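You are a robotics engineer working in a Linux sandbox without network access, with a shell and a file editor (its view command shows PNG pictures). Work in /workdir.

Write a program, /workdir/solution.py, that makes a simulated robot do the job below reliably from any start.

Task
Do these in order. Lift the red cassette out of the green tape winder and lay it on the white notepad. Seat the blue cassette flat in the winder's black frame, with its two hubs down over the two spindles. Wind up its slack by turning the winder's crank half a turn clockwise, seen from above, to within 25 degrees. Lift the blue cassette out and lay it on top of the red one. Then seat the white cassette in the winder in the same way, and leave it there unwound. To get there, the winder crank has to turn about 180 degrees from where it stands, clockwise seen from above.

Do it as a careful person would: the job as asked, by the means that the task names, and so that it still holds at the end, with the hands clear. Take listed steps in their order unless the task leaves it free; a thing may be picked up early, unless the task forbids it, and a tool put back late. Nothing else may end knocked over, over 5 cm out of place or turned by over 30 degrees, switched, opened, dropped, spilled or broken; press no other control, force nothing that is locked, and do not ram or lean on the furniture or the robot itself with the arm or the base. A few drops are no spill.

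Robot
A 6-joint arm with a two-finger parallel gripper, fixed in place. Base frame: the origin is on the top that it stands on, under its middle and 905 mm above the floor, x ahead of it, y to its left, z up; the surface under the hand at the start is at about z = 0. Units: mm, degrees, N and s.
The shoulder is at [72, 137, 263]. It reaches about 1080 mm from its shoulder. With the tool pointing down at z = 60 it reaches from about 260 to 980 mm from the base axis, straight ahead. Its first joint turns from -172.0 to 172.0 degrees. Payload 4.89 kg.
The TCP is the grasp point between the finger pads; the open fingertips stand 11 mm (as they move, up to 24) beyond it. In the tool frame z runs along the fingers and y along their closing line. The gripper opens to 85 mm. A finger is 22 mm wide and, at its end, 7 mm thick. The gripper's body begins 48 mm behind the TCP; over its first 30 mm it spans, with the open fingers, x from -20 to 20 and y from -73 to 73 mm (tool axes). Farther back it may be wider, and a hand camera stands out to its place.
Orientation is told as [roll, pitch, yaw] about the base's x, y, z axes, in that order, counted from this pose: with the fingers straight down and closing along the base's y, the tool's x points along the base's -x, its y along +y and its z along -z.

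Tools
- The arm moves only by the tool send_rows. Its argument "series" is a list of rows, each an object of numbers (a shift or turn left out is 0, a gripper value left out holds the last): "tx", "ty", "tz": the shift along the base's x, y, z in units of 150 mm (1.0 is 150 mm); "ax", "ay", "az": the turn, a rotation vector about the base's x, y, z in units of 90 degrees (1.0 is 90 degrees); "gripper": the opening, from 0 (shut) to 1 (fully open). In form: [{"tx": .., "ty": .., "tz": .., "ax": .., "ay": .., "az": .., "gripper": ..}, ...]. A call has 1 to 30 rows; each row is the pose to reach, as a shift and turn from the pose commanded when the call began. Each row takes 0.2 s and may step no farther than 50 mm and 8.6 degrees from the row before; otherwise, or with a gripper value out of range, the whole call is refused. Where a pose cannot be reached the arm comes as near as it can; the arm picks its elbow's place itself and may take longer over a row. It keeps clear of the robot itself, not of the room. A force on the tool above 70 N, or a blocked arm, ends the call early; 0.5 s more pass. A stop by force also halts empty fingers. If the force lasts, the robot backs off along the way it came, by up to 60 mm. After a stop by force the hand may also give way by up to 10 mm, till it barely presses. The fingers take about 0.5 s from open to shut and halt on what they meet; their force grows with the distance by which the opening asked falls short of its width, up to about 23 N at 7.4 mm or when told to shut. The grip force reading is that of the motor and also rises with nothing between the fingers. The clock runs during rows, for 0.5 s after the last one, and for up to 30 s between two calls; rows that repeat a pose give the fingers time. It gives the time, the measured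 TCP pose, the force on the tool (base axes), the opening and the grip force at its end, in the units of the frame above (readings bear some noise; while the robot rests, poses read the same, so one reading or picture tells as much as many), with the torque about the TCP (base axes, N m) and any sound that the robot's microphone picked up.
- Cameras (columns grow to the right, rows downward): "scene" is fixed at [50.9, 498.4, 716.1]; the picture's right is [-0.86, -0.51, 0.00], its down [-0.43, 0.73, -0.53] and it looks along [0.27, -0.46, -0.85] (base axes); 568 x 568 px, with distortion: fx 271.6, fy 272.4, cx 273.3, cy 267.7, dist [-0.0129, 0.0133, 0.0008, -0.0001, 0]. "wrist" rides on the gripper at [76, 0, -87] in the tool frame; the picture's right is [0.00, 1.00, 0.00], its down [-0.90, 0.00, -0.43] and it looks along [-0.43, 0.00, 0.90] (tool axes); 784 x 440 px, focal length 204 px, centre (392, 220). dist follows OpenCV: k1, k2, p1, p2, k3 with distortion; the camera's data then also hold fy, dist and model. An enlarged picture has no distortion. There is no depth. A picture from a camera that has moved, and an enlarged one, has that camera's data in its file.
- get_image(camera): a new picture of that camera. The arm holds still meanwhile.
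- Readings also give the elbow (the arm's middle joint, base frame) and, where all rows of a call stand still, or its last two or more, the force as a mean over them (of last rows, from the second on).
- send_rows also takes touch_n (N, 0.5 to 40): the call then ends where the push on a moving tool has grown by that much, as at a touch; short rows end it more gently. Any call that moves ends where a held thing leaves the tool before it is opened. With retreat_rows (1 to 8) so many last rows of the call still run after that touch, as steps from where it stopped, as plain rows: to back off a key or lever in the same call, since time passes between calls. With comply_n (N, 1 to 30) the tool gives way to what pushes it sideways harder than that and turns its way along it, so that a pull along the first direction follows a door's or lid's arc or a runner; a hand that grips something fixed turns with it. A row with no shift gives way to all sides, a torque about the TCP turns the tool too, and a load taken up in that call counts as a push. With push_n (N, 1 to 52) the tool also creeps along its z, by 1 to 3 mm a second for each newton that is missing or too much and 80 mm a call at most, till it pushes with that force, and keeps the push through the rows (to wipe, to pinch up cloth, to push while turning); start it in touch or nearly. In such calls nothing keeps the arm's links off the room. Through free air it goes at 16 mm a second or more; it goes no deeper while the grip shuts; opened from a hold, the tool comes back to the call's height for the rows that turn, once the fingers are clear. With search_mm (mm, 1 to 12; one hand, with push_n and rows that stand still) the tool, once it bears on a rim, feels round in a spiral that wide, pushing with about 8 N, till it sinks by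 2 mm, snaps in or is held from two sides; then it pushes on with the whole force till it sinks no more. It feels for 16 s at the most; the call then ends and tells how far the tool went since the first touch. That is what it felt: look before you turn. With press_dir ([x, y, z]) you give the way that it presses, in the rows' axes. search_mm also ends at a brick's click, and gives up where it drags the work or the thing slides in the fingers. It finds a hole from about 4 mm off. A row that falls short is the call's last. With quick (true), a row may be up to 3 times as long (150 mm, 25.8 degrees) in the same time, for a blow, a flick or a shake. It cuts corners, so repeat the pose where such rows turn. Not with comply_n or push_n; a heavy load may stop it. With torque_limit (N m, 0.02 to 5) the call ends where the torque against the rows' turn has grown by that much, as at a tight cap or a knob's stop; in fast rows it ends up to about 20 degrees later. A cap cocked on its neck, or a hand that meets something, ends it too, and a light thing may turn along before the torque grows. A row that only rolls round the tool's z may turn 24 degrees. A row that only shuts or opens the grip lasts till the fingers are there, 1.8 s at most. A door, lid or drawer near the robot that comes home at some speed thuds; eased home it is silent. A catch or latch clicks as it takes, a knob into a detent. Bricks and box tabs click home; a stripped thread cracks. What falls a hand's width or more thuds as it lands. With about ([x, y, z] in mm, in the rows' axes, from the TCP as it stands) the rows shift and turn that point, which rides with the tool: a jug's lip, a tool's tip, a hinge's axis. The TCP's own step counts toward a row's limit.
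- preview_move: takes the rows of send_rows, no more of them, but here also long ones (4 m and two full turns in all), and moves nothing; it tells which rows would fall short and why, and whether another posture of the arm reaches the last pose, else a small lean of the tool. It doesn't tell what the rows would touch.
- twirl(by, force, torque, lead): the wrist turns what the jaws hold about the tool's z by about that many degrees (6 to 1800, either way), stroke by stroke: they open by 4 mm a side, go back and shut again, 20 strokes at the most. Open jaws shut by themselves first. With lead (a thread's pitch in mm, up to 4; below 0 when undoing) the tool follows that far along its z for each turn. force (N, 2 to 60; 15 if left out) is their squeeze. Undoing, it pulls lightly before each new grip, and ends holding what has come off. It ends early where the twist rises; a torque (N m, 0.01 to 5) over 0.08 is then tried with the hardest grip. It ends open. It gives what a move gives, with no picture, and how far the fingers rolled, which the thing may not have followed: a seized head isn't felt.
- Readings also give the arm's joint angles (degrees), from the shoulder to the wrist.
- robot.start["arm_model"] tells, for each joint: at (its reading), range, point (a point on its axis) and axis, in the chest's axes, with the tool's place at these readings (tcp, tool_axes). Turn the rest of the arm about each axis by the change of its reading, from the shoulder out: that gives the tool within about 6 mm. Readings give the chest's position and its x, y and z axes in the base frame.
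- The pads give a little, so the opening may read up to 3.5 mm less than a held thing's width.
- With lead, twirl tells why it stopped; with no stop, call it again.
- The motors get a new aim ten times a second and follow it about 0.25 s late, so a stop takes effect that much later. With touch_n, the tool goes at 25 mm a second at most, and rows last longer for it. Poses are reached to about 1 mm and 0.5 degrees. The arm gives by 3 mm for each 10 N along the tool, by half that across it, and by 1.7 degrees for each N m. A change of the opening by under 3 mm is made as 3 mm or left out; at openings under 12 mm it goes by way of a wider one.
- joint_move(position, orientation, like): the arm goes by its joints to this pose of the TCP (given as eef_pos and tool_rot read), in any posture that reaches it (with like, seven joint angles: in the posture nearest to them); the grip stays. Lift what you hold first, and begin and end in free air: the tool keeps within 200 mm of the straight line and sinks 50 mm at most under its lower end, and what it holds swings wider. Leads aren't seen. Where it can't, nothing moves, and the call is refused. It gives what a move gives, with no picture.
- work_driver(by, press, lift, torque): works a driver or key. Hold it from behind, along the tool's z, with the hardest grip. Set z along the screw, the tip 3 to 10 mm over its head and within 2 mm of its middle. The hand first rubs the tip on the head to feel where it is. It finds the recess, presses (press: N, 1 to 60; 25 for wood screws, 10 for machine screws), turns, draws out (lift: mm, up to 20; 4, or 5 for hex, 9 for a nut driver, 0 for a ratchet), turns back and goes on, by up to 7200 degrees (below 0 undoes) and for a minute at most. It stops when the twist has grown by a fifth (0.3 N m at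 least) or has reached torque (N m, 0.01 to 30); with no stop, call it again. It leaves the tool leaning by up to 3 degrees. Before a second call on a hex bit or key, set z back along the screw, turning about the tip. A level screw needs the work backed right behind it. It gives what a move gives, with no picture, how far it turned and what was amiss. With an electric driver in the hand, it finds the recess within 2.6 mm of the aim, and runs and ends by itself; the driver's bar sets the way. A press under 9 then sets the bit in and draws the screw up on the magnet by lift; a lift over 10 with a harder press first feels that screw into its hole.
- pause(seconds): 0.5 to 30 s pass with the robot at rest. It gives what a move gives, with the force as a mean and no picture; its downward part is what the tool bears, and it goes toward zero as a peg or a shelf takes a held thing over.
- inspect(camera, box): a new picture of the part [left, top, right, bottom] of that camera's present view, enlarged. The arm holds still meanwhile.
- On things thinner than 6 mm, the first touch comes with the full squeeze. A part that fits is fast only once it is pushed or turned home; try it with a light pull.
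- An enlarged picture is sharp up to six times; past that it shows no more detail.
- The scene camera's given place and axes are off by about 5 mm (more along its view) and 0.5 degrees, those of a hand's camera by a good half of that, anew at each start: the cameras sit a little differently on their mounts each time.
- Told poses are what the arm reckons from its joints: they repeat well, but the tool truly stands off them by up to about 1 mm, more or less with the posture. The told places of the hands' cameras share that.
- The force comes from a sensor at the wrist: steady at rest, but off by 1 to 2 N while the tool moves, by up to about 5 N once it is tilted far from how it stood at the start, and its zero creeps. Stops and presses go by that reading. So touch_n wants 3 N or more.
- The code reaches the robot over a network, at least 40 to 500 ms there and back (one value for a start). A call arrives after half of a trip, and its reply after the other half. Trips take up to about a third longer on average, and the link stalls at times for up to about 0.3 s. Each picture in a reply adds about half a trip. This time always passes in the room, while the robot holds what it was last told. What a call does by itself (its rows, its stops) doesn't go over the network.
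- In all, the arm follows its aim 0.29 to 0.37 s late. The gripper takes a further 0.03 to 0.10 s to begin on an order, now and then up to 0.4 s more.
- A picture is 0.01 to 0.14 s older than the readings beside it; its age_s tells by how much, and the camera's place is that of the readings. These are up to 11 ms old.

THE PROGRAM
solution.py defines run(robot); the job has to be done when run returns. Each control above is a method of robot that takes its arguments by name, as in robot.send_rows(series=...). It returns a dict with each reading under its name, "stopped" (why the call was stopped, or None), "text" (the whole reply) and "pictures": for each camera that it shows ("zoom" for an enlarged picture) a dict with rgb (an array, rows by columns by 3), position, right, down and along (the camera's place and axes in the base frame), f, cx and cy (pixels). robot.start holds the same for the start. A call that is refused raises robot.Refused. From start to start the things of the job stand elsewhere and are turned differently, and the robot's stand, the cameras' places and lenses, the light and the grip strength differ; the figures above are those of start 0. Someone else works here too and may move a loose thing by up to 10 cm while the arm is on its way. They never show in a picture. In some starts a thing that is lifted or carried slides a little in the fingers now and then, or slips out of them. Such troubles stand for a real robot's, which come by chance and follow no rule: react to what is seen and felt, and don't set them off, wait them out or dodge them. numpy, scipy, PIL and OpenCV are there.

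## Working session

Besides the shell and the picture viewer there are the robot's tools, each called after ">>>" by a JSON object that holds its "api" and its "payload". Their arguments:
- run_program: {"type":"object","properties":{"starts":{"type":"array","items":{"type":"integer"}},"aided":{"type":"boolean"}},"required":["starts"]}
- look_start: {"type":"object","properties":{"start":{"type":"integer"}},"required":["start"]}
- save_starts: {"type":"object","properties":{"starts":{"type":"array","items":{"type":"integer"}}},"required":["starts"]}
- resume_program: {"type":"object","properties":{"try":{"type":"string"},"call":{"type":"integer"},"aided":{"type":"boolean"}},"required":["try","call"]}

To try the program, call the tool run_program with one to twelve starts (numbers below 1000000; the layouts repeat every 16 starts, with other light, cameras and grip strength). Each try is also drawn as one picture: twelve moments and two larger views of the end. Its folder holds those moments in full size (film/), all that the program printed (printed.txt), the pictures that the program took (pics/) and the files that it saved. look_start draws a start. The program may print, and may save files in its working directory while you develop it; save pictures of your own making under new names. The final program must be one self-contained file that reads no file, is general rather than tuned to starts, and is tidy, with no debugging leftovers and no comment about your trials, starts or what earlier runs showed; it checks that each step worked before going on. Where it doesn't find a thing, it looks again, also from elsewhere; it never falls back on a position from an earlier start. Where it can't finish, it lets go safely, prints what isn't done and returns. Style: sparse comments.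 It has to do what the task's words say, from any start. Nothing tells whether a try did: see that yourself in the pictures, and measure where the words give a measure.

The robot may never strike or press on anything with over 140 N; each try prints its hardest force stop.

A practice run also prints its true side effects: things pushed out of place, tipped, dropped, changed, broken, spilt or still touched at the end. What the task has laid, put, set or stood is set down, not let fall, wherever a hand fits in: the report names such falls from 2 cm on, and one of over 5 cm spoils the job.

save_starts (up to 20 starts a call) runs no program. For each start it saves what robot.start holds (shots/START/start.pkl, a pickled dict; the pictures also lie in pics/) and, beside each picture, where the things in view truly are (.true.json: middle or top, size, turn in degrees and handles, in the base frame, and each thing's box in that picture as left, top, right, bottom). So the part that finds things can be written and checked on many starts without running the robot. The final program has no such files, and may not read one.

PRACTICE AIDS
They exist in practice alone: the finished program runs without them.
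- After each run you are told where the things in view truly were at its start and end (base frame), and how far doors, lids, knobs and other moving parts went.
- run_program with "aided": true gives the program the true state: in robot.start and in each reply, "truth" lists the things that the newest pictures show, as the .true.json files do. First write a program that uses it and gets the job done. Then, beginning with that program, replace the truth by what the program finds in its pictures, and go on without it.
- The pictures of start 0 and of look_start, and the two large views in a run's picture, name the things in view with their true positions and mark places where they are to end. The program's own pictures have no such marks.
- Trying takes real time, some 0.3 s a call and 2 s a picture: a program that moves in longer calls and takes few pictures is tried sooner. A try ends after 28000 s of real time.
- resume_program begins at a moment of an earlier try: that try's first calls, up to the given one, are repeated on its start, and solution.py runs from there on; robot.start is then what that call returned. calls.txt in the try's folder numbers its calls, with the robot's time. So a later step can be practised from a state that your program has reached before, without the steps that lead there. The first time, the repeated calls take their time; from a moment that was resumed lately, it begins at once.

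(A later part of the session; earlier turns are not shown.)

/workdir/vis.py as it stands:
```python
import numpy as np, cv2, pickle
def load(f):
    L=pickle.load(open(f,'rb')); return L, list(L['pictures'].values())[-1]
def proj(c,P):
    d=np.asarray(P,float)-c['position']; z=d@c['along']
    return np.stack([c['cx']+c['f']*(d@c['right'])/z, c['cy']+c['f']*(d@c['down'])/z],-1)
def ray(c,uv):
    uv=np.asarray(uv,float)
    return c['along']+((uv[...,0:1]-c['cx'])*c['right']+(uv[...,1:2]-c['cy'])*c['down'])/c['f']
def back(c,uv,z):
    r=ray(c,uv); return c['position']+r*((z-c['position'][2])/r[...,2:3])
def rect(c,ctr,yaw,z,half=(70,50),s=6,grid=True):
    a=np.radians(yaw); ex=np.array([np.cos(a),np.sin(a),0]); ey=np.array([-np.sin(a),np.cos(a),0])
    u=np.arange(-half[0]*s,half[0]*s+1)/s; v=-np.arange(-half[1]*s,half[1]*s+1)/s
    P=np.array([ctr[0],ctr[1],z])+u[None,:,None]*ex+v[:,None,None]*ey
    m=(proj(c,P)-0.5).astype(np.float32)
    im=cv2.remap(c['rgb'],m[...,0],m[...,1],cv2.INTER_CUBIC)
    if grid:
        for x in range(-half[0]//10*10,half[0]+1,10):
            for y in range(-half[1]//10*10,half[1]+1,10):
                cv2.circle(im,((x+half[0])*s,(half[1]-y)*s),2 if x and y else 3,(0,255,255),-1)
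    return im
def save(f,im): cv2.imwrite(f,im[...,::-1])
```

View /workdir/tmp/a.png

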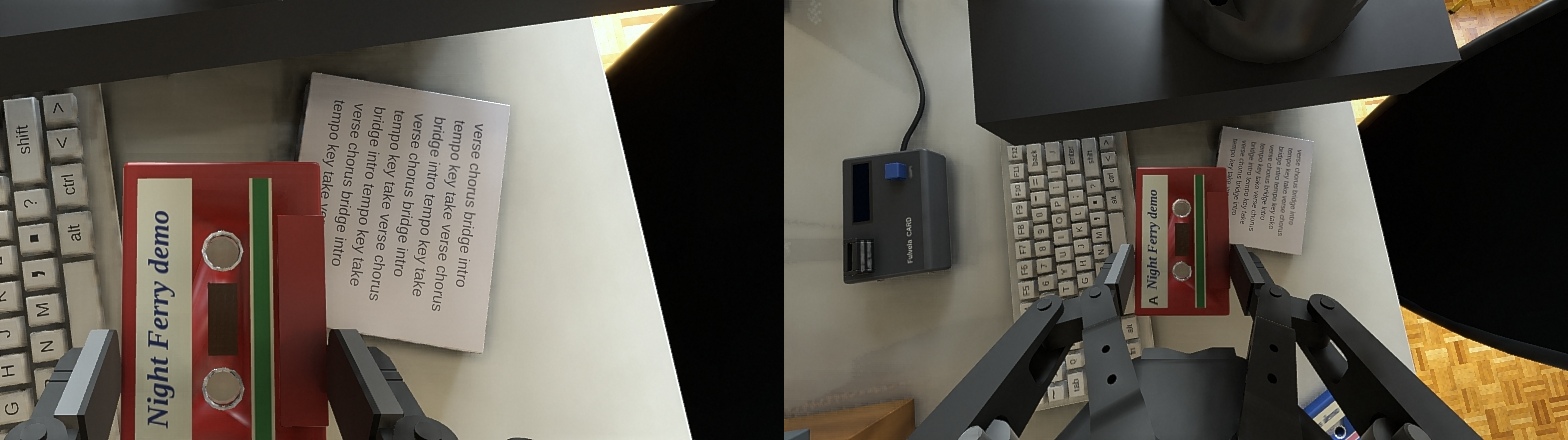

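```bash
cd /workdir && ls && cat build.sh && wc -l src/*.py && cat src/a_see.py
```

```text
__pycache__
build.sh
bundle.pkl
bundle.py
dev.py
e1.py
exp.sh
lay.py
lib.py
mont.py
pics
runs
shots
show.py
solution.py
src
start0
t1.py
t2.py
t3.py
t4.py
t5.py
t6.py
t7.py
t8.py
tmp
tri.py
vis.py
cd /workdir && cat src/*.py > solution.py && python3 -m py_compile solution.py
  243 src/a_see.py
  123 src/b_things.py
  115 src/c_arm.py
  416 src/d_job.py
   13 src/z_log.py
  910 total
"""Swap cassettes in a tape winder and wind one of them, guided by the wrist camera."""
from collections import namedtuple
from contextlib import suppress
from itertools import product, takewhile

import cv2
import numpy as np
from scipy.ndimage import gaussian_filter1d, maximum_filter1d
from scipy.spatial.transform import Rotation

# Lengths are in mm, angles in degrees. A thing's frame lies in the middle of its top face, with x
# along its length. The winder's lies on the floor of its well, with -y towards the crank.
LENGTH, WIDTH, THICK, HUB = 100.0, 63.0, 10.0, 21.0
PAD_LENGTH, PAD_WIDTH, PAD_THICK = 130.0, 105.0, 16.0
BODY, DECK, FRAME = (147.0, 187.0), 40.0, 6.0
PIVOT, DISC, CRANK_ARM = (0.0, -90.0), 35.2, 28.0
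KNOB_RADIUS, KNOB_FOOT, KNOB_TOP = 6.5, 7.0, 39.0
MAX_OPENING, OPEN, FINGER = 85.0, 72.0, 11.0
CRUISE = 118.0

LABEL, WINDOW, HOLE, RING = (210, 195, 150), (75, 50, 35), (30, 28, 25), (225, 220, 210)
SHELL = {'red': (160, 40, 35), 'blue': (50, 80, 150), 'white': (205, 198, 185)}
BAND = {'red': (55, 105, 50), 'blue': (205, 115, 125), 'white': (45, 75, 140)}
GREEN, BLACK, DESK, PAPER = (60, 100, 60), (40, 37, 32), (150, 142, 125), (190, 178, 180)
NAMES = {'winder': 'winder', 'notepad': 'notepad', **{colour: f'{colour} cassette' for colour in SHELL}}

UP = np.array([0.0, 0.0, 1.0])


# ---------------------------------------------------------------- geometry

def wrap(angle, period=360.0):
    return (angle + period / 2) % period - period / 2


def nearest_turn(yaw, other):
    """yaw or its opposite, whichever is nearer to other."""
    return other + wrap(yaw - other, 180)


def unit(v):
    return v / np.maximum(np.linalg.norm(v, axis=-1, keepdims=True), 1e-9)


def heading(angle):
    return np.array([np.cos(np.radians(angle)), np.sin(np.radians(angle)), 0.0])


def bearing(v):
    return np.degrees(np.arctan2(v[1], v[0]))


def gap(a, b):
    return np.hypot(a[0] - b[0], a[1] - b[1])


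class Pose:
    def __init__(self, p, R=np.eye(3)):
        self.p, self.R = np.array(p, float), R

    @staticmethod
    def at(p, yaw=0.0, lean=0.0, roll=0.0):
        return Pose(p, Rotation.from_euler('ZYX', [yaw, lean, roll], degrees=True).as_matrix())

    def __call__(self, points):
        return np.asarray(points, float) @ self.R.T + self.p

    def __mul__(self, other):
        return Pose(self(other.p), self.R @ other.R)

    def inv(self):
        return Pose(-self.R.T @ self.p, self.R.T)

    def shifted(self, d):
        return Pose(self.p + d, self.R)

    def raised(self, dz):
        return self.shifted(dz * UP)

    def nudged(self, d):
        return Pose(self.p + d[:3], Rotation.from_rotvec(d[3:], degrees=True).as_matrix() @ self.R)

    def turn_from(self, other):
        return Rotation.from_matrix(self.R @ other.R.T).as_rotvec(degrees=True)

    @property
    def angles(self):
        return Rotation.from_matrix(self.R).as_euler('ZYX', degrees=True)

    @property
    def yaw(self):
        return bearing(self.R[:, 0])

    @property
    def tilt(self):
        return np.degrees(np.arccos(np.clip(self.R[2, 2], -1, 1)))


def corners(length, width, z=0.0):
    return np.array([[sx * length / 2, sy * width / 2, z] for sx, sy in ((1, 1), (-1, 1), (-1, -1), (1, -1))])


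# ---------------------------------------------------------------- pictures

class View:
    """A picture with its camera, and a mask of the parts that the hand does not cover."""

    def __init__(self, picture, mount=np.zeros(3)):
        self.rgb = np.asarray(picture['rgb'], np.float32)
        self.axes = np.array([picture['right'], picture['down'], picture['along']], float)
        self.eye = np.asarray(picture['position'], float) + mount @ self.axes
        self.f = np.array([picture['f'], picture.get('fy', picture['f'])], float)
        self.centre = np.array([picture['cx'], picture['cy']], float) - 0.5
        self.dist = picture.get('dist')
        self.free = np.ones(self.rgb.shape[:2], np.uint8)

    def project(self, points):
        q = (points - self.eye) @ self.axes.T
        n = np.clip(q[..., :2] / np.maximum(q[..., 2:], 1e-3), -20, 20)
        if self.dist is not None:
            k1, k2, p1, p2, k3 = self.dist[:5]
            x, y = n[..., 0], n[..., 1]
            r = np.minimum(x * x + y * y, 4.0)
            n = np.stack([x * k + 2 * p1 * x * y + p2 * (r + 2 * x * x),
                          y * k + 2 * p2 * x * y + p1 * (r + 2 * y * y)], -1)
        return n * self.f + self.centre

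    def scale(self, points):
        return self.f[0] / np.maximum((points - self.eye) @ self.axes[2], 1.0)

    def sample(self, uv):
        uv = np.asarray(uv, np.float32)
        return cv2.remap(self.rgb, uv, None, cv2.INTER_LINEAR, borderMode=cv2.BORDER_REPLICATE)

    def shows(self, uv):
        i = np.rint(uv).astype(int)
        h, w = self.free.shape
        inside = (i[..., 0] >= 0) & (i[..., 0] < w) & (i[..., 1] >= 0) & (i[..., 1] < h)
        return inside & (self.free[i[..., 1].clip(0, h - 1), i[..., 0].clip(0, w - 1)] > 0)

    def cover(self, uv):
        cv2.fillPoly(self.free, [np.rint(uv).astype(np.int32)], 0)

    def cover_fingers(self, width):
        s = (85.0 - width) / 113.0
        half = np.array([[0, 0.63], [0.28, 0.63], [0.36, 0.68], [0.43 - 0.9 * s, 0.56],
                         [0.33 - 0.62 * s, 0.27 - 0.1 * s], [0.335 - 0.62 * s, 0.13 - 0.13 * s],
                         [0.45 - 0.65 * s, 0.13 - 0.13 * s], [0.72 - s, 0.38 - 0.25 * s],
                         [1.08 - 0.9 * s, 0.43 - 0.3 * s], [1.75, 1.1], [0, 1.1]])
        for side in (1, -1):
            self.cover(half * [side, 1] * self.f + self.centre)

    def cover_cassette(self, pose):
        box = np.vstack([corners(LENGTH + 3, WIDTH + 3, z) for z in (0, -THICK)])
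        self.cover(cv2.convexHull(self.project(pose(box)).astype(np.float32))[:, 0])


# ---------------------------------------------------------------- fitting models to edges

Fit = namedtuple('Fit', 'pose score seen')


class Edges:
    """Points on a model's edges, each with its direction, its normal and the colour step across it."""

    def __init__(self):
        self.rows = []

    def line(self, a, b, normal, inner, outer, drop=0.0, spacing=3.0):
        a, b = np.array(a, float), np.array(b, float)
        n = max(2, round(np.linalg.norm(b - a) / spacing))
        step = np.subtract(outer, inner)
        self.rows += [np.r_[a + (b - a) * t, unit(b - a), normal, step, drop] for t in (np.arange(n) + 0.5) / n]

    def box(self, centre, length, width, inner, outer, drop=0.0, trim=1.0, spacing=3.0):
        """drop is the height of a wall, whose foot makes the outline wherever it faces the camera."""
        for normal, out, half in (((0, 1, 0), width, length), ((1, 0, 0), length, width)):
            for n in (np.array(normal), -np.array(normal)):
                middle, along = centre + n * out / 2, np.cross(UP, n) * (half / 2 - trim)
                self.line(middle - along, middle + along, n, inner, outer, drop, spacing)

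    def circle(self, centre, radius, inner, outer, count=36):
        for angle in np.arange(count) * 360 / count:
            n = heading(angle)
            self.rows.append(np.r_[centre + radius * n, np.cross(UP, n), n, np.subtract(outer, inner), 0])

    def placed(self, pose, eye):
        a = np.array(self.rows)
        points, tangents, normals = pose(a[:, :3]), a[:, 3:6] @ pose.R.T, a[:, 6:9] @ pose.R.T
        facing = np.sum((eye - points) * normals, 1) > 0
        return points - np.outer(a[:, 12] * facing, pose.R[:, 2]), tangents, normals, a[:, 9:12]


def trace(view, points, tangents, normals, steps, reach):
    """Searches across each edge point for its colour step. Gives the places found in the picture, the
    search directions, and which points are in view and which were found."""
    uv = view.project(points)
    along = unit(view.project(points + tangents) - uv)
    across = along[:, ::-1] * [1, -1]
    across *= np.sign(np.sum((view.project(points + normals) - uv) * across, 1))[:, None]
    scale = np.median(view.scale(points))
    half = int(np.ceil(max(reach * scale, 2)))
    s = np.arange(-half - 4, half + 5.0)
    grid = uv[:, None] + s[:, None] * across[:, None]
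    side = max(1.0, 0.7 * scale)
    colours = sum(view.sample(grid + k * side * along[:, None]) for k in (-1, 0, 1)) / 3
    blur = max(0.8, half / 8)
    slope = gaussian_filter1d(np.einsum('nsc,nc->ns', colours, unit(steps)), blur, axis=1, order=1)
    shown = view.shows(grid)
    crest = shown & (slope >= maximum_filter1d(slope, 3, axis=1))
    i = np.argmax((slope * crest * np.exp(-0.5 * (s / half) ** 2))[:, 4:-4], 1) + 4
    n = np.arange(len(uv))
    before, peak, after = slope[n, i - 1], slope[n, i], slope[n, i + 1]
    offset = s[i] + np.clip(0.5 * (after - before) / np.maximum(2 * peak - before - after, 1e-6), -1, 1)
    light = np.percentile(colours.mean(2), 90) / 180
    strong = peak * np.hypot(blur, 1.2) * 2.5 > 0.2 * light * np.linalg.norm(steps, axis=1)
    visible = shown[:, half + 2:half + 7].all(1)
    return uv + offset[:, None] * across, across, visible, visible & strong & crest[n, i]


def fit(view, edges, start, slack, reaches=(6, 4, 2.5, 1.5, 1)):
    """Moves a model from start onto its edges. slack tells how far each of x, y, z and the turns about
    them may plausibly be off. The score is the share of visible edge points that agree."""
    pose, weight = start, 1 / np.array(slack, float) ** 2
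    for reach in reaches:
        points, tangents, normals, steps = edges.placed(pose, view.eye)
        target, across, visible, found = trace(view, points, tangents, normals, steps, reach)
        if found.sum() < 8:
            return Fit(pose, 0.0, visible.mean())
        local, scale = pose.inv()(points), view.scale(points)

        def miss(candidate):
            return np.sum((view.project(candidate(local)) - target) * across, 1) / scale

        for _ in range(4):
            error = miss(pose)
            J = np.stack([(miss(pose.nudged(0.05 * d)) - error) / 0.05 for d in np.eye(6)], 1)
            w = found / (1 + (error / np.maximum(reach / 4, 0.4 / scale)) ** 2) / max(reach / 2, 0.5) ** 2
            drift = np.r_[pose.p - start.p, pose.turn_from(start)]
            pose = pose.nudged(-np.linalg.solve((J.T * w) @ J + np.diag(weight), (J.T * w) @ error + weight * drift))
    agree = found & (np.abs(miss(pose)) < np.maximum(0.7, 0.7 / scale))
    return Fit(pose, agree.sum() / visible.sum(), visible.mean())
```

```bash
cd /workdir && cat src/b_things.py src/c_arm.py
```

```text
# ---------------------------------------------------------------- the things

def tones(rgb, light):
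    """Brightness and two hues, in a form that the strength and tint of the light only shift."""
    v = np.log(rgb + 20)
    return np.stack([light * v.mean(-1), v[..., 0] - v[..., 1], v[..., 2] - v[..., 1]], -1).astype(np.float32)


class Model:
    """A thing as it looks from above: a small picture to search for, and its edges."""

    def __init__(self, size, cell, light, centre=(0.0, 0.0), period=360):
        self.cell, self.light, self.centre, self.period = cell, light, centre, period
        self.size = np.rint(np.array(size) / cell).astype(int)
        x, y = ((np.arange(4 * n) + 0.5) * cell / 4 - n * cell / 2 for n in self.size)
        self.x, self.y = np.meshgrid(x + centre[0], y + centre[1])
        self.canvas = np.full(self.x.shape + (3,), DESK, np.float32)
        self.edges = Edges()

    def paint_box(self, x, y, length, width, colour):
        self.canvas[(abs(self.x - x) < length / 2) & (abs(self.y - y) < width / 2)] = colour

    def paint_disc(self, x, y, radius, colour):
        self.canvas[np.hypot(self.x - x, self.y - y) < radius] = colour

    def paint_cassette(self, colour):
        self.paint_box(0, 0, LENGTH, WIDTH, SHELL[colour])
        self.paint_box(0, 18, 88, 17, LABEL)
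        self.paint_box(0, 18, 70, 5, np.multiply(LABEL, 0.75))
        self.paint_box(0, -12, 88, 7, LABEL)
        self.paint_box(0, -12, 88, 5, BAND[colour])
        self.paint_box(0, 0, 22, 9, WINDOW)
        for x in (-HUB, HUB):
            self.paint_disc(x, 0, 6.4, RING)
            self.paint_disc(x, 0, 4.6, HOLE)

    def template(self):
        return tones(cv2.GaussianBlur(cv2.resize(self.canvas, tuple(self.size), interpolation=cv2.INTER_AREA),
                                      (0, 0), 0.6), self.light)


def cassette_model(colour):
    m, shell, band = Model((LENGTH + 8, WIDTH + 8), 2.0, 1.0), SHELL[colour], BAND[colour]
    m.paint_cassette(colour)
    m.edges.box(np.zeros(3), 22, 9, WINDOW, shell, spacing=2)
    for sign in (1, -1):
        y = -12 + 2.5 * sign
        m.edges.line((-43, y, 0), (43, y, 0), (0, sign, 0), band, LABEL)
        m.edges.line((44 * sign, -14, 0), (44 * sign, -10, 0), (sign, 0, 0), band, shell, spacing=1)
    m.edges.box(np.array([0, 18, 0]), 88, 17, LABEL, np.subtract(shell, 11 if colour == 'white' else 0))
    return m


def winder_model(colour):
    m = Model((174, 214), 4.0, 0.5, centre=(0.0, -50.0))
    m.paint_box(0, -50, *BODY, GREEN)
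    m.paint_box(0, 0, 111, 74, BLACK)
    m.paint_disc(*PIVOT, DISC, DESK)
    m.edges.box(FRAME * UP, 111, 74, BLACK, GREEN, drop=FRAME, trim=3)
    m.edges.box(np.array([0, -50, -1]), *BODY, (0, 60, 0), (60, 30, 40), drop=35, trim=8, spacing=10)
    m.edges.circle(np.r_[PIVOT, KNOB_FOOT], DISC, DESK, GREEN)
    if colour:
        m.paint_cassette(colour)
    else:
        m.paint_box(0, 0, 103, 66, GREEN)
    return m


def pad_model():
    m = Model((PAD_LENGTH + 18, PAD_WIDTH + 18), 3.0, 0.3, period=180)
    m.paint_box(0, 0, 2 * PAD_LENGTH, 2 * PAD_WIDTH, np.multiply(DESK, 0.72))
    m.paint_box(0, 0, PAD_LENGTH, PAD_WIDTH, PAPER)
    m.paint_box(0, 0, 100, 82, np.multiply(PAPER, 0.9))
    m.edges.box(np.zeros(3), PAD_LENGTH, PAD_WIDTH, PAPER, DESK, trim=3)
    return m


def fit_level(view, model, start):
    return fit(view, model.edges, start, (10, 10, 0.7, 0.3, 0.3, 10), (6, 4, 2.5, 1.5, 1))


def fit_free(view, model, start):
    """Fits a thing that may lie higher or lower than expected, or tilted."""
    level = fit(view, model.edges, start, (10, 10, 1, 0.5, 0.5, 10), (5, 3, 2)).pose
    result = fit(view, model.edges, level, (10, 10, 8, 5, 5, 5), (3, 2, 1.5, 1))
    if result.score < 0.92:
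        result = max(result, fit(view, model.edges, start, (15, 15, 15, 10, 10, 10), (8, 6, 4, 2.5, 1.5, 1)),
                     key=lambda option: option.score)
    return result


def search(view, model, around, radius, count=4):
    """The level poses near a point, at its height, at which the picture is most like the model."""
    n = int((radius + np.hypot(*model.size) * model.cell / 2) / model.cell)
    steps = (np.arange(4 * n + 2) - 2 * n - 0.5) * model.cell / 2
    uv = view.project(around + np.stack([*np.meshgrid(steps, steps), np.zeros((len(steps),) * 2)], -1))
    size = (2 * n + 1,) * 2
    plan = tones(cv2.resize(view.sample(uv), size, interpolation=cv2.INTER_AREA), model.light)
    shown = cv2.resize(view.shows(uv).astype(np.float32), size, interpolation=cv2.INTER_AREA) > 0.99
    if not shown.any():
        return []
    plan[~shown] = np.median(plan[shown], 0)
    plan += np.random.default_rng(0).normal(0, 0.01, plan.shape).astype(np.float32)
    template, peaks = model.template(), []
    for yaw in range(0, model.period, 10):
        turned = cv2.warpAffine(plan, cv2.getRotationMatrix2D((n, n), yaw, 1), size, borderMode=cv2.BORDER_REPLICATE)
        likeness = cv2.matchTemplate(turned, template, cv2.TM_CCOEFF_NORMED)
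        rows, columns = np.nonzero((likeness == cv2.dilate(likeness, np.ones((9, 9)))) & (likeness > 0.25))
        for row, column in zip(rows, columns):
            spot = (np.array([column, row]) + (model.size - 1) / 2 - n) * model.cell - model.centre
            peaks.append((likeness[row, column], Pose.at(Pose.at(around, yaw)([*spot, 0]), yaw)))
    best = []
    for likeness, pose in sorted(peaks, key=lambda peak: -peak[0]):
        if len(best) < count and all(gap(pose.p, other.p) > 15 or abs(wrap(pose.yaw - other.yaw, model.period)) > 25
                                     for _, other in best):
            best.append((likeness, pose))
    return best


WINDERS = {colour: winder_model(colour) for colour in (None, *SHELL)}
MODELS = {'notepad': pad_model(), **{colour: cassette_model(colour) for colour in SHELL}}


# ---------------------------------------------------------------- the arm
# The hand's frame has z up along the fingers and y along their closing line. The camera is on its -x side.

class Setback(Exception):
    """A step went wrong in a way that allows another attempt."""


class Stuck(Exception):
    """The job cannot go on."""


def tip_reach(width):
    return np.interp(width, [0, 17, 34, 63, 73, 85], [23.8, 23.9, 22.8, 18.2, 15.2, 11.0])


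def wrist_of(hand):
    """The wrist's distance from the first joint's axis, and the hand's yaw with the last joint centred."""
    wrist = hand([0, 0, 242]) - [60, 0, 0]
    radius = np.hypot(wrist[0], wrist[1])
    return radius, bearing(wrist) - np.degrees(np.arcsin(min(134 / radius, 1)))


def leeway(hand):
    """How far a pose lies inside the arm's reach and the last joint's range; negative outside."""
    radius, middle = wrist_of(hand)
    return min(radius - 288, 900 - radius, 160 - abs(wrap(hand.yaw - middle)))


def path_between(start, end, step):
    """Poses along a straight line that start and stop softly, and keep the last joint within its range."""
    a, b = start.angles, end.angles
    for angles, pose in ((a, start), (b, end)):
        middle = wrist_of(pose)[1]
        angles[0] = middle + wrap(angles[0] - middle)
    count = int(np.ceil(1.5 * max(np.linalg.norm(end.p - start.p) / step, np.linalg.norm(b - a) / 7.5, 0.5)))
    t = np.arange(1, count + 1) / count
    return [Pose.at(start.p + s * (end.p - start.p), *(a + s * (b - a))) for s in t * t * (3 - 2 * t)]


class Arm:
    def __init__(self, robot):
        self.robot, self.mount, self.held = robot, np.zeros(3), None
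        self.read(robot.start)
        self.first_view, self.first_pose = View(robot.start['pictures']['wrist']), self.pose

    def read(self, reply):
        self.pose = Pose.at(reply['eef_pos'], *reply['tool_rot'][::-1])
        self.width, self.force = reply['width'], np.array(reply['force'])

    def follow(self, poses, opening=None, **options):
        """Goes through the poses, and gives the reason if it was stopped on the way."""
        poses = list(poses) + [poses[-1]]
        while poses:
            if np.linalg.norm(poses[0].p - self.pose.p) > 48 or np.linalg.norm(poses[0].turn_from(self.pose)) > 8.3:
                poses[:1] = path_between(self.pose, poses[0], 30)
            rows = []
            while poses and len(rows) < 30 and np.linalg.norm(poses[0].turn_from(self.pose)) < 165:
                pose = poses.pop(0)
                values = np.r_[(pose.p - self.pose.p) / 150, pose.turn_from(self.pose) / 90]
                rows.append(dict(zip(('tx', 'ty', 'tz', 'ax', 'ay', 'az'), values.tolist())))
                if opening is not None:
                    rows[-1]['gripper'] = opening / MAX_OPENING
            reply = self.robot.send_rows(series=rows, **options)
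            self.read(reply)
            log('rows', len(rows), self.pose, reply['force'], reply['width'], (reply['stopped'] or '')[:75], reply['clock'])
            if self.held and self.width < WIDTH - 8:
                self.held = None
                raise Setback('it slipped out of the fingers')
            if reply['stopped']:
                return reply['stopped']
            if np.linalg.norm(pose.p - self.pose.p) > 25 or np.linalg.norm(pose.turn_from(self.pose)) > 6:
                return 'out of reach'

    def go(self, *stops, opening=None, step=40):
        poses = [self.pose]
        for stop in stops:
            poses += path_between(poses[-1], stop, step)
        stopped = self.follow(poses[1:], opening)
        if stopped:
            raise Setback(f'the arm was stopped ({stopped})')

    def feel(self, target, push=4.0, step=2.0):
        """Creeps towards a pose, and tells whether something was met."""
        count = max(1, int(np.ceil(np.linalg.norm(target.p - self.pose.p) / step)))
        poses = [target.shifted((self.pose.p - target.p) * k / count) for k in range(count - 1, -1, -1)]
        return self.follow(poses, touch_n=push) is not None

    def lower(self, target, step=40):
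        """Goes over a pose, then gently straight down to it."""
        self.go(target.raised(max(0, self.pose.p[2] - target.p[2])), step=step)
        if self.feel(target, push=6, step=5):
            raise Setback('something was in the way')

    def set_opening(self, opening):
        self.read(self.robot.send_rows(series=[{'gripper': opening / MAX_OPENING}] * 3))
        log('open', opening, self.width, self.force)

    def look(self, points=None):
        """A picture from the wrist camera, enlarged on the points if any are given."""
        if points is None:
            picture = self.robot.get_image(camera='wrist')['pictures']['wrist']
        else:
            uv = self.first_view.project((self.first_pose * self.pose.inv())(points))
            size = self.first_view.free.shape[::-1]
            low = np.clip(uv.min(0) - 12, 0, np.subtract(size, 100))
            high = np.clip(uv.max(0) + 12, low + 100, size)
            picture = self.robot.inspect(camera='wrist', box=np.r_[low, high].astype(int).tolist())['pictures']['zoom']
        view = View(picture, self.mount)
        view.cover_fingers(self.width)
        return view

    def overview(self):
        return View(self.robot.get_image(camera='scene')['pictures']['scene'])
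```

```bash
cd /workdir && cat src/d_job.py src/z_log.py lib.py exp.sh
```

```text
# ---------------------------------------------------------------- planning

def grip_pose(side, lean, offset, depth):
    """The hand's pose in a cassette's frame, with the fingertips depth below its top."""
    height = tip_reach(WIDTH) * np.cos(np.radians(lean)) + FINGER * np.sin(np.radians(lean)) - depth
    return Pose.at(offset * heading(side) + height * UP, side, lean)


def awkwardness(hand):
    return 30 * max(0, -leeway(hand)) + 0.03 * abs(wrap(hand.yaw - bearing(hand.p)))


def best_goal(goals, grip):
    return min(((cost + awkwardness(goal * grip), goal) for cost, goal in goals), key=lambda option: option[0])


def plan_grip(pose, goals, depth):
    """The plainest grip that reaches both the cassette and one of its goals. Near the robot's base the hand
    has to lean outwards and to hold the cassette by its outer part."""
    options = []
    for side, lean, offset in product((0, 180), range(0, 31, 5), (0, 10, 20, 30)):
        grip = grip_pose(side, lean, offset, depth)
        options.append((0.5 * lean + offset + 2 * awkwardness(pose * grip), grip))
    best, least = None, np.inf
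    for cost, grip in sorted(options, key=lambda option: option[0]):
        if cost < least and (total := cost + best_goal(goals, grip)[0]) < least:
            best, least = grip, total
    return best


def overhang(cassette, support, length, width):
    """How far a cassette's corners stand out over the edges of a support; negative if they lie inside."""
    return np.max(np.abs((support.inv() * cassette)(corners(LENGTH, WIDTH))[:, :2]) - [length / 2, width / 2])


def goals_on(name, support):
    """Poses for a cassette on or in the named thing, each with a cost."""
    top = support.raised(THICK)
    if name == 'winder':
        return [(0.0, top)]
    if name != 'notepad':
        return [(3 * abs(wrap(turn, 180)), top * Pose.at(np.zeros(3), turn)) for turn in range(0, 360, 15)]
    goals = []
    for turn, shift in product(range(0, 360, 10), (0, 10, 20)):
        goal = Pose.at(top.p + shift * heading(bearing(top.p)), top.yaw + turn)
        jut = max(0, overhang(goal, support, PAD_LENGTH, PAD_WIDTH) + 4)
        goals.append((0.3 * abs(wrap(turn, 180)) + shift + 6 * jut, goal))
    return goals


def viewpoint(point, height):
    """A hand pose from which the camera has the point in front of the fingers."""
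    yaw = bearing(point)
    options = [Pose.at(np.r_[point[:2], height] + height * ahead * heading(yaw), yaw, lean)
               for lean, ahead in ((0, 0.05), (15, 0.35), (30, 0.65))]
    return next((hand for hand in options if leeway(hand) > 0), max(options, key=leeway))


def knob_bearing(view, winder):
    """Where the crank's dark knob stands as seen from its pivot, in the winder's frame."""
    angles = np.arange(0.0, 360.0)
    ring = np.array([heading(angle) for angle in angles])
    body = np.vstack([0.85 * KNOB_RADIUS * ring[::30] + z * UP for z in (KNOB_TOP, KNOB_TOP - 10, KNOB_TOP - 20)])
    uv = view.project(winder(np.r_[PIVOT, 0] + CRANK_ARM * ring[:, None] + body))
    brightness = view.sample(uv).max(2)
    usual = np.median(brightness)
    brightness = gaussian_filter1d(np.where(view.shows(uv), brightness, usual).mean(1), 3, mode='wrap')
    return angles[np.argmin(brightness)] if brightness.min() < 0.55 * usual else None


# ---------------------------------------------------------------- the job

class Job:
    def __init__(self, robot):
        self.arm, self.places, self.desk = Arm(robot), {}, 0.0
        self.in_winder, self.carried, self.origin = 'red', None, None

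    @property
    def winder(self):
        return self.places['winder']

    # Getting about

    def travel(self, target, opening=None):
        """Rises above the crank, and goes to a pose by a way that passes in front of the winder."""
        arm, here = self.arm, self.arm.pose
        height = self.desk + CRUISE
        if arm.held:
            bottom = (here * arm.held)(corners(LENGTH, WIDTH, -THICK))[:, 2].min()
            height = self.winder.p[2] + KNOB_TOP + 10 + here.p[2] - bottom
        start, end = here.raised(max(0, height - here.p[2])), target.raised(max(0, height - target.p[2]))
        stops = [start, end] if here.p[2] < height - 3 else [end]
        a, b = self.winder.inv()([start.p, end.p])
        front = a if a[1] < b[1] else b
        if abs(front[0]) > 220 and abs(a[1] - b[1]) > 100 and abs(a[0] - b[0]) > 150:
            way = path_between(start, end, 10)
            via = self.winder([np.clip(front[0], -130, 130), front[1], (a[2] + b[2]) / 2])
            stops.insert(-1, Pose(via, way[len(way) // 2].R))
        arm.go(*stops, opening=opening, step=30 if arm.held else 40)

    def back_off(self):
        arm = self.arm
        with suppress(Setback):
            if not arm.held and arm.width > 5:
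                arm.set_opening(min(MAX_OPENING, arm.width + 9))
            arm.go(arm.pose.raised(max(10, self.desk + CRUISE - 20 - arm.pose.p[2])), step=15)

    def persist(self, what, step, tries):
        for _ in range(tries):
            try:
                return step()
            except Setback as setback:
                print(f'{what}: {setback}')
                self.back_off()
        raise Stuck(f'{what}: too many setbacks')

    # Finding things

    def look(self, points=None):
        view = self.arm.look(points)
        if self.arm.held:
            view.cover_cassette(self.arm.pose * self.arm.held)
        return view

    def spot(self, view, name, around, radius):
        """Searches a picture for a thing, and remembers where it is."""
        if name == 'winder':
            return self.spot_winder(view, around, radius)
        model, matches = MODELS[name], []
        for top in (PAD_THICK,) if name == 'notepad' else (THICK, PAD_THICK + 1.5 * THICK, DECK + THICK):
            matches += search(view, model, np.r_[around[:2], self.desk + top], radius)
        for likeness, pose in sorted(matches, key=lambda match: -match[0])[:6]:
            result = (fit_level if name == 'notepad' else fit_free)(view, model, pose)
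            if likeness + result.score > 1.0: log('spot', name, float(likeness), result)
            if likeness + result.score > 1.36 and result.seen > 0.55:
                self.places[name] = self.levelled(view, name, result.pose)
                return True
        log('no', name)
        return False

    def spot_winder(self, view, around, radius):
        model = WINDERS[self.in_winder]
        result = fit_level(view, model, self.winder)
        if result.score < 0.6:
            for _, pose in search(view, model, np.r_[around[:2], self.winder.p[2] + 4], radius + 100, count=1):
                result = fit_level(view, model, pose.raised(-4))
        log('winder', result, self.winder.inv() * result.pose)
        if result.score < 0.6 or result.seen < 0.2:
            return False
        if gap(result.pose.p, self.winder.p) > 2.2 or abs(wrap(result.pose.yaw - self.winder.yaw)) > 1.5:
            self.places['winder'] = Pose.at([*result.pose.p[:2], self.winder.p[2]], result.pose.yaw)
        return True

    def levelled(self, view, name, pose):
        """Takes a thing as lying flat on a known surface if it does so as far as the picture can tell."""
        tops = self.desk + np.array([PAD_THICK] if name == 'notepad' else
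                                    [THICK, PAD_THICK + THICK, PAD_THICK + 2 * THICK, DECK + THICK])
        top, pixel = tops[np.argmin(abs(tops - pose.p[2]))], 1 / view.scale(pose.p)
        if pose.tilt > 1.5 + 4 * pixel or abs(top - pose.p[2]) > 1.2 + 3 * pixel:
            return pose
        ray = pose.p - view.eye
        return Pose.at(view.eye + ray * (top - view.eye[2]) / ray[2], pose.yaw)

    def check(self, name):
        """Looks closely at where a thing was seen last."""
        pose = self.places[name]
        outline = corners(160, 200) - [0, 50, 0] if name == 'winder' else corners(170, 150)
        return self.spot(self.look(pose(outline)), name, pose.p, 40)

    def find(self, name):
        """Looks for a thing from one place after another, starting where it was seen last."""
        spots = [self.winder([x, y, 0]) for x, y in ((200, -200), (-120, -200), (0, -50), (-60, -330), (230, -80))]
        spots.sort(key=lambda spot: gap(spot, self.arm.pose.p))
        if name in self.places:
            spots.insert(0, self.places[name].p)
        if self.spot(self.look(), name, self.arm.pose.p, 320):
            return
        for height, spot in product((230, 170), spots):
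            self.travel(viewpoint(spot, self.desk + height))
            if self.spot(self.look(), name, spot, 320):
                return
        raise Stuck(f'the {NAMES[name]} is nowhere to be seen')

    def find_winder(self):
        arm, start = self.arm, self.arm.pose
        for turn, lean, rise in ((0, 0, 0), (0, 20, 40), (-60, 0, 40), (60, 0, 40), (0, -15, 40), (-120, 0, 40)):
            if rise:
                arm.go(Pose.at(start.p + rise * UP, start.yaw + turn, lean))
            for look in (arm.look, arm.overview):
                for likeness, pose in search(look(), WINDERS['red'], np.r_[start.p[:2], DECK + 4], 700, count=1):
                    if likeness > 0.58:
                        self.places.update(winder=pose.raised(-4), red=pose.raised(THICK - 4))
                        return
        raise Stuck('the winder is nowhere to be seen')

    def calibrate(self):
        """Finds the camera's true place on the hand, and the winder's, from the red cassette: by looking
        at it from three sides and by feeling its top."""
        arm = self.arm
        yaw = nearest_turn(self.winder.yaw, bearing(self.winder.p))
        arm.go(Pose.at(self.winder([0, -20, 130]), yaw))
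        if not self.check('red'):
            self.find('red')
        red, sightings = self.places['red'], []
        yaw = nearest_turn(red.yaw, yaw)
        back = max((180, -180), key=lambda turn: leeway(Pose.at(red.p, yaw + turn / 2)))
        for turn in (back, back / 2, 0):
            arm.go(Pose.at(red.p + 58 * UP, yaw + turn))
            view = arm.look(red(corners(LENGTH + 20, WIDTH + 20)))
            result = fit(view, MODELS['red'].edges, red, (10, 10, 10, 1, 1, 5), (12, 8, 6, 4, 2.5, 1.5, 1))
            if result.score < 0.8:
                if not self.spot(view, 'red', red.p, 40):
                    raise Setback('the red cassette could not be measured')
                result = fit_free(view, MODELS['red'], self.places['red'])
            sightings.append((result.pose, view.axes))
        above = Pose.at(red.p + (tip_reach(34) + 14) * UP, yaw)
        arm.go(above, opening=34, step=15)
        if not arm.feel(above.raised(-28)):
            raise Setback('the red cassette could not be felt')
        top = arm.pose.p[2] - tip_reach(arm.width)
        arm.go(above.raised(15))
        A = np.vstack([np.c_[-axes.T, np.eye(3)[:, :2]] for _, axes in sightings])
        b = np.concatenate([pose.p - top * UP for pose, _ in sightings])
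        solution = np.linalg.lstsq(A, b, rcond=None)[0]
        if np.abs(A @ solution - b).max() > 1.5:
            raise Setback('the views of the red cassette disagree')
        arm.mount = arm.mount + solution[:3]
        red = Pose.at([*solution[3:], top], bearing(sum(heading(pose.yaw) for pose, _ in sightings)))
        self.places.update(red=red, winder=red.raised(-THICK))
        self.desk = top - THICK - DECK
        log('calibrated', solution, top, red.yaw, (A @ solution - b))

    def prepare(self):
        arm = self.arm
        self.find_winder()
        arm.go(Pose(self.winder([0, -140, arm.pose.p[2] - DECK]), arm.pose.R))
        for name in ('notepad', 'blue', 'white'):
            self.find(name)
        self.persist('measuring the winder', self.calibrate, 3)

    # Moving cassettes

    def see_held(self):
        """Measures how the cassette sits in the fingers."""
        arm, model = self.arm, MODELS[self.carried]
        expected = arm.pose * arm.held
        view = arm.look(expected(corners(LENGTH + 30, WIDTH + 10)))
        result = fit_free(view, model, expected)
        log('held', result, arm.pose.inv() * result.pose)
        if result.score < 0.75:
            raise Setback('it could not be made out in the fingers')
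        arm.held = arm.pose.inv() * result.pose

    def pick(self, colour, onto):
        arm = self.arm
        for _ in range(4):
            if colour not in self.places:
                self.find(colour)
            pose = self.places[colour]
            depth = 4.5 if gap(pose.p, self.winder.p) < 15 else 5.5
            grip = plan_grip(pose, goals_on(onto, self.places[onto]), depth)
            self.travel((pose * grip).raised(50), OPEN)
            if not self.check(colour):
                self.find(colour)
            elif gap(pose.p, self.places[colour].p) < 12 and abs(wrap(pose.yaw - self.places[colour].yaw)) < 10:
                break
        else:
            raise Setback('it does not stay in one place')
        hand = self.places[colour] * grip
        arm.lower(hand)
        arm.set_opening(0)
        if abs(arm.width - WIDTH) > 3.5:
            raise Setback('the fingers did not close on it')
        arm.held, self.carried, self.origin = grip.inv(), colour, self.places.pop(colour)
        if self.in_winder == colour:
            self.in_winder = None
        arm.go(hand.raised(15), step=6)
        self.see_held()

    def aim_at(self, onto):
        """Brings the held cassette near its support, looks at both, and gives the pose to lay it in."""
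        arm = self.arm
        for _ in range(4):
            support = self.places[onto]
            hand = best_goal(goals_on(onto, support), arm.held.inv())[1] * arm.held.inv()
            if onto != 'winder':
                sides = [hand.shifted(50 * heading(hand.yaw) + 95 * heading(hand.yaw + turn)) for turn in (90, -90)]
                hand = min(sides, key=lambda side: gap(side.p, arm.pose.p) + awkwardness(side.raised(60)))
            self.travel(hand)
            self.see_held()
            if not self.check(onto):
                self.find(onto)
            elif gap(support.p, self.places[onto].p) < 30:
                return best_goal(goals_on(onto, self.places[onto]), arm.held.inv())[1]
        raise Setback(f'the {NAMES[onto]} does not stay in one place')

    def lay(self, onto):
        arm = self.arm
        goal = self.aim_at(onto)
        arm.lower((goal * arm.held.inv()).raised(13), step=25)
        self.see_held()
        hand = goal * arm.held.inv()
        arm.go(hand.raised(11))
        if not arm.feel(hand.raised(-3.5)):
            raise Setback('nothing was felt under it')
        self.see_held()
        log('resting', goal.inv() * arm.pose * arm.held)
        if (arm.pose * arm.held)(corners(LENGTH, WIDTH))[:, 2].max() > goal.p[2] + 4.8:
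            raise Setback('it caught on something')
        self.places[self.carried] = goal
        self.let_go()

    def let_go(self):
        arm = self.arm
        arm.held = None
        arm.set_opening(OPEN)
        arm.go(arm.pose.raised(12), arm.pose.raised(58), step=12)

    def lies_on(self, colour, onto):
        offset = self.places[onto].raised(THICK).inv() * self.places[colour]
        log('lies', colour, offset)
        play = {'winder': 4.5, 'red': 8, 'notepad': 28}[onto]
        return gap(offset.p, (0, 0)) < play and abs(offset.p[2]) < 2 and offset.tilt < 2.5

    def transfer(self, colour, onto):
        def attempt():
            if not self.arm.held:
                self.pick(colour, onto)
            self.lay(onto)
            if not self.check(colour) or not self.lies_on(colour, onto):
                raise Setback('it does not lie as it should')

        self.persist(NAMES[colour], attempt, 8)
        if onto == 'winder':
            self.in_winder = colour

    # The crank

    def see_knob(self):
        for ahead, height in ((45, 100), (70, 130), (10, 130)):
            pivot, yaw = self.winder([*PIVOT, 0]), nearest_turn(self.winder.yaw, self.arm.pose.yaw)
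            self.travel(Pose.at(pivot + ahead * heading(yaw) + height * UP, yaw), 40)
            view = self.look(self.winder(corners(160, 200) - [0, 50, 0]))
            if not self.spot(view, 'winder', self.winder.p, 40):
                self.find('winder')
            elif (angle := knob_bearing(view, self.winder)) is not None:
                log('knob', angle)
                return angle
        raise Stuck('the knob of the crank is nowhere to be seen')

    def turn_crank(self, angle, turn):
        """Takes the knob at angle and leads it round, as far as the wrist allows."""
        arm = self.arm

        def hand_at(at, side):
            place = np.r_[PIVOT, KNOB_FOOT + 11 + tip_reach(2 * KNOB_RADIUS)] + CRANK_ARM * heading(at)
            return self.winder * Pose.at(place, at + side)

        steps = np.linspace(0, turn, int(abs(turn) / 5) + 2)
        sweep = max((list(takewhile(lambda hand: leeway(hand) > 0, (hand_at(angle + step, side) for step in steps)))
                     for side in (0, 180)), key=len)
        self.travel(sweep[0], 40)
        arm.lower(sweep[0])
        arm.set_opening(0)
        if abs(arm.width - 2 * KNOB_RADIUS) > 4:
            raise Setback('the fingers did not close on the knob')
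        arm.follow(sweep)
        arm.set_opening(40)
        arm.go(arm.pose.raised(35), step=15)

    def wind(self):
        goal = self.see_knob() - 180

        def attempt():
            for _ in range(4):
                angle = self.see_knob()
                rest = wrap(goal - angle + 90) - 90
                if abs(rest) < 8:
                    return
                self.turn_crank(angle, rest)
            raise Setback('it does not follow the hand')

        self.persist('crank', attempt, 3)

    def withdraw(self):
        """Puts back what is still held, and takes the hand clear."""
        arm = self.arm
        with suppress(Setback):
            if arm.held:
                hand = self.origin * arm.held.inv()
                self.travel(hand)
                arm.feel(hand.raised(-5), step=4)
                self.let_go()
        with suppress(Setback):
            arm.go(arm.pose.raised(max(0, self.desk + 200 - arm.pose.p[2])))


def run(robot):
    job = Job(robot)
    steps = [('find the things', job.prepare),
             ('lay the red cassette on the notepad', lambda: job.transfer('red', 'notepad')),
             ('seat the blue cassette', lambda: job.transfer('blue', 'winder')),
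             ('wind the blue cassette', job.wind),
             ('lay the blue cassette on the red one', lambda: job.transfer('blue', 'red')),
             ('seat the white cassette', lambda: job.transfer('white', 'winder'))]
    for index, (_, step) in enumerate(steps):
        try:
            step()
        except (Stuck, Setback, robot.Refused) as trouble:
            print(f'Stopped, {trouble}. Not done: ' + '; '.join(words for words, _ in steps[index:]) + '.')
            break
    else:
        print('All steps are done.')
    job.withdraw()


def log(*items):
    def text(x):
        if isinstance(x, Fit):
            return 's%.2f v%.2f %s' % (x.score, x.seen, text(x.pose))
        if isinstance(x, Pose):
            return text(x.p) + text(x.angles)
        if isinstance(x, (np.ndarray, list, tuple)):
            return '[' + ' '.join('%.1f' % v for v in np.ravel(x)) + ']'
        return '%.2f' % x if isinstance(x, float) else str(x)
    with open('log.txt', 'a') as f:
        f.write(' '.join(text(x) for x in items) + '\n')
import glob,pickle,json
exec(''.join(open(f).read() for f in sorted(glob.glob('/workdir/src/*.py'))))
from vis import load,save
S=[0,3,5,6,8,10,12,14,15,20]
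def well(s): 
    return Pose.at([520,-200,40],180) if s%16 not in(5,10,13) else Pose.at([(520-200)/2**.5,(-520-200)/2**.5,40],135)
def hand(L): return Pose(L['eef_pos'],Rotation.from_euler('xyz',L['tool_rot'],degrees=True).as_matrix())
def truths(s):
    out={}
    fs=glob.glob(f'/workdir/shots/{s%16}/pics/*.true.json')
    for f in fs:
        T=json.load(open(f)); T=T if isinstance(T,list) else T.get('things')
        for t in T:
            if t['name']=='notepad': out['notepad']=Pose.at(t['centre'][:2]+[16],t['yaw'])
            if t['name']=='cassette' and t['centre'][2]<20: out[tuple(t['centre'])]=Pose.at(t['centre'][:2]+[10],t['yaw'])
    return out
def overlay(v,edges,pose,k=2,crop=True):
    pts,t,n,st=edges.placed(pose,v.eye); tg,ac,vis,fo=trace(v,pts,t,n,st,1)
    uv=v.project(pts); sc=v.scale(pts); e=np.abs(np.sum((uv-tg)*ac,1))/sc
    im=v.rgb.clip(0,255).astype(np.uint8).copy(); im[v.free==0]//=2
    im=cv2.resize(im,None,fx=k,fy=k,interpolation=cv2.INTER_CUBIC)
    for p,a,b,ee,s in zip(uv,vis,fo,e,sc):
        if not a: continue
        c=(0,255,0) if b and ee<max(.7,.7/s) else (255,255,0) if b else (255,0,255)
        cv2.circle(im,tuple(np.rint((p+.5)*k-.5).astype(int).tolist()),1,c,-1)
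    if crop:
        lo=np.maximum((uv.min(0)-15)*k,0).astype(int); hi=((uv.max(0)+15)*k).astype(int); im=im[lo[1]:hi[1],lo[0]:hi[0]]
    return im
def sheet(ims,n,f):
    w=max(i.shape[1] for i in ims);h=max(i.shape[0] for i in ims)
    m=np.zeros((h*((len(ims)+n-1)//n),w*n,3),np.uint8)
    for i,im in enumerate(ims): m[h*(i//n):h*(i//n)+im.shape[0],w*(i%n):w*(i%n)+im.shape[1]]=im
    save(f,m)
B=pickle.load(open('/workdir/bundle.pkl','rb'))
def viewof(s,k):
    L,p=load(f'/workdir/runs/008_start{s}/{k}.pkl'); v=View(p,B[s][:3]); v.cover_fingers(85); return L,v
cd /workdir; cat src/*.py | sed 's/^def run(robot)/def run_all(robot)/' > solution.py; cat $1 >> solution.py
```

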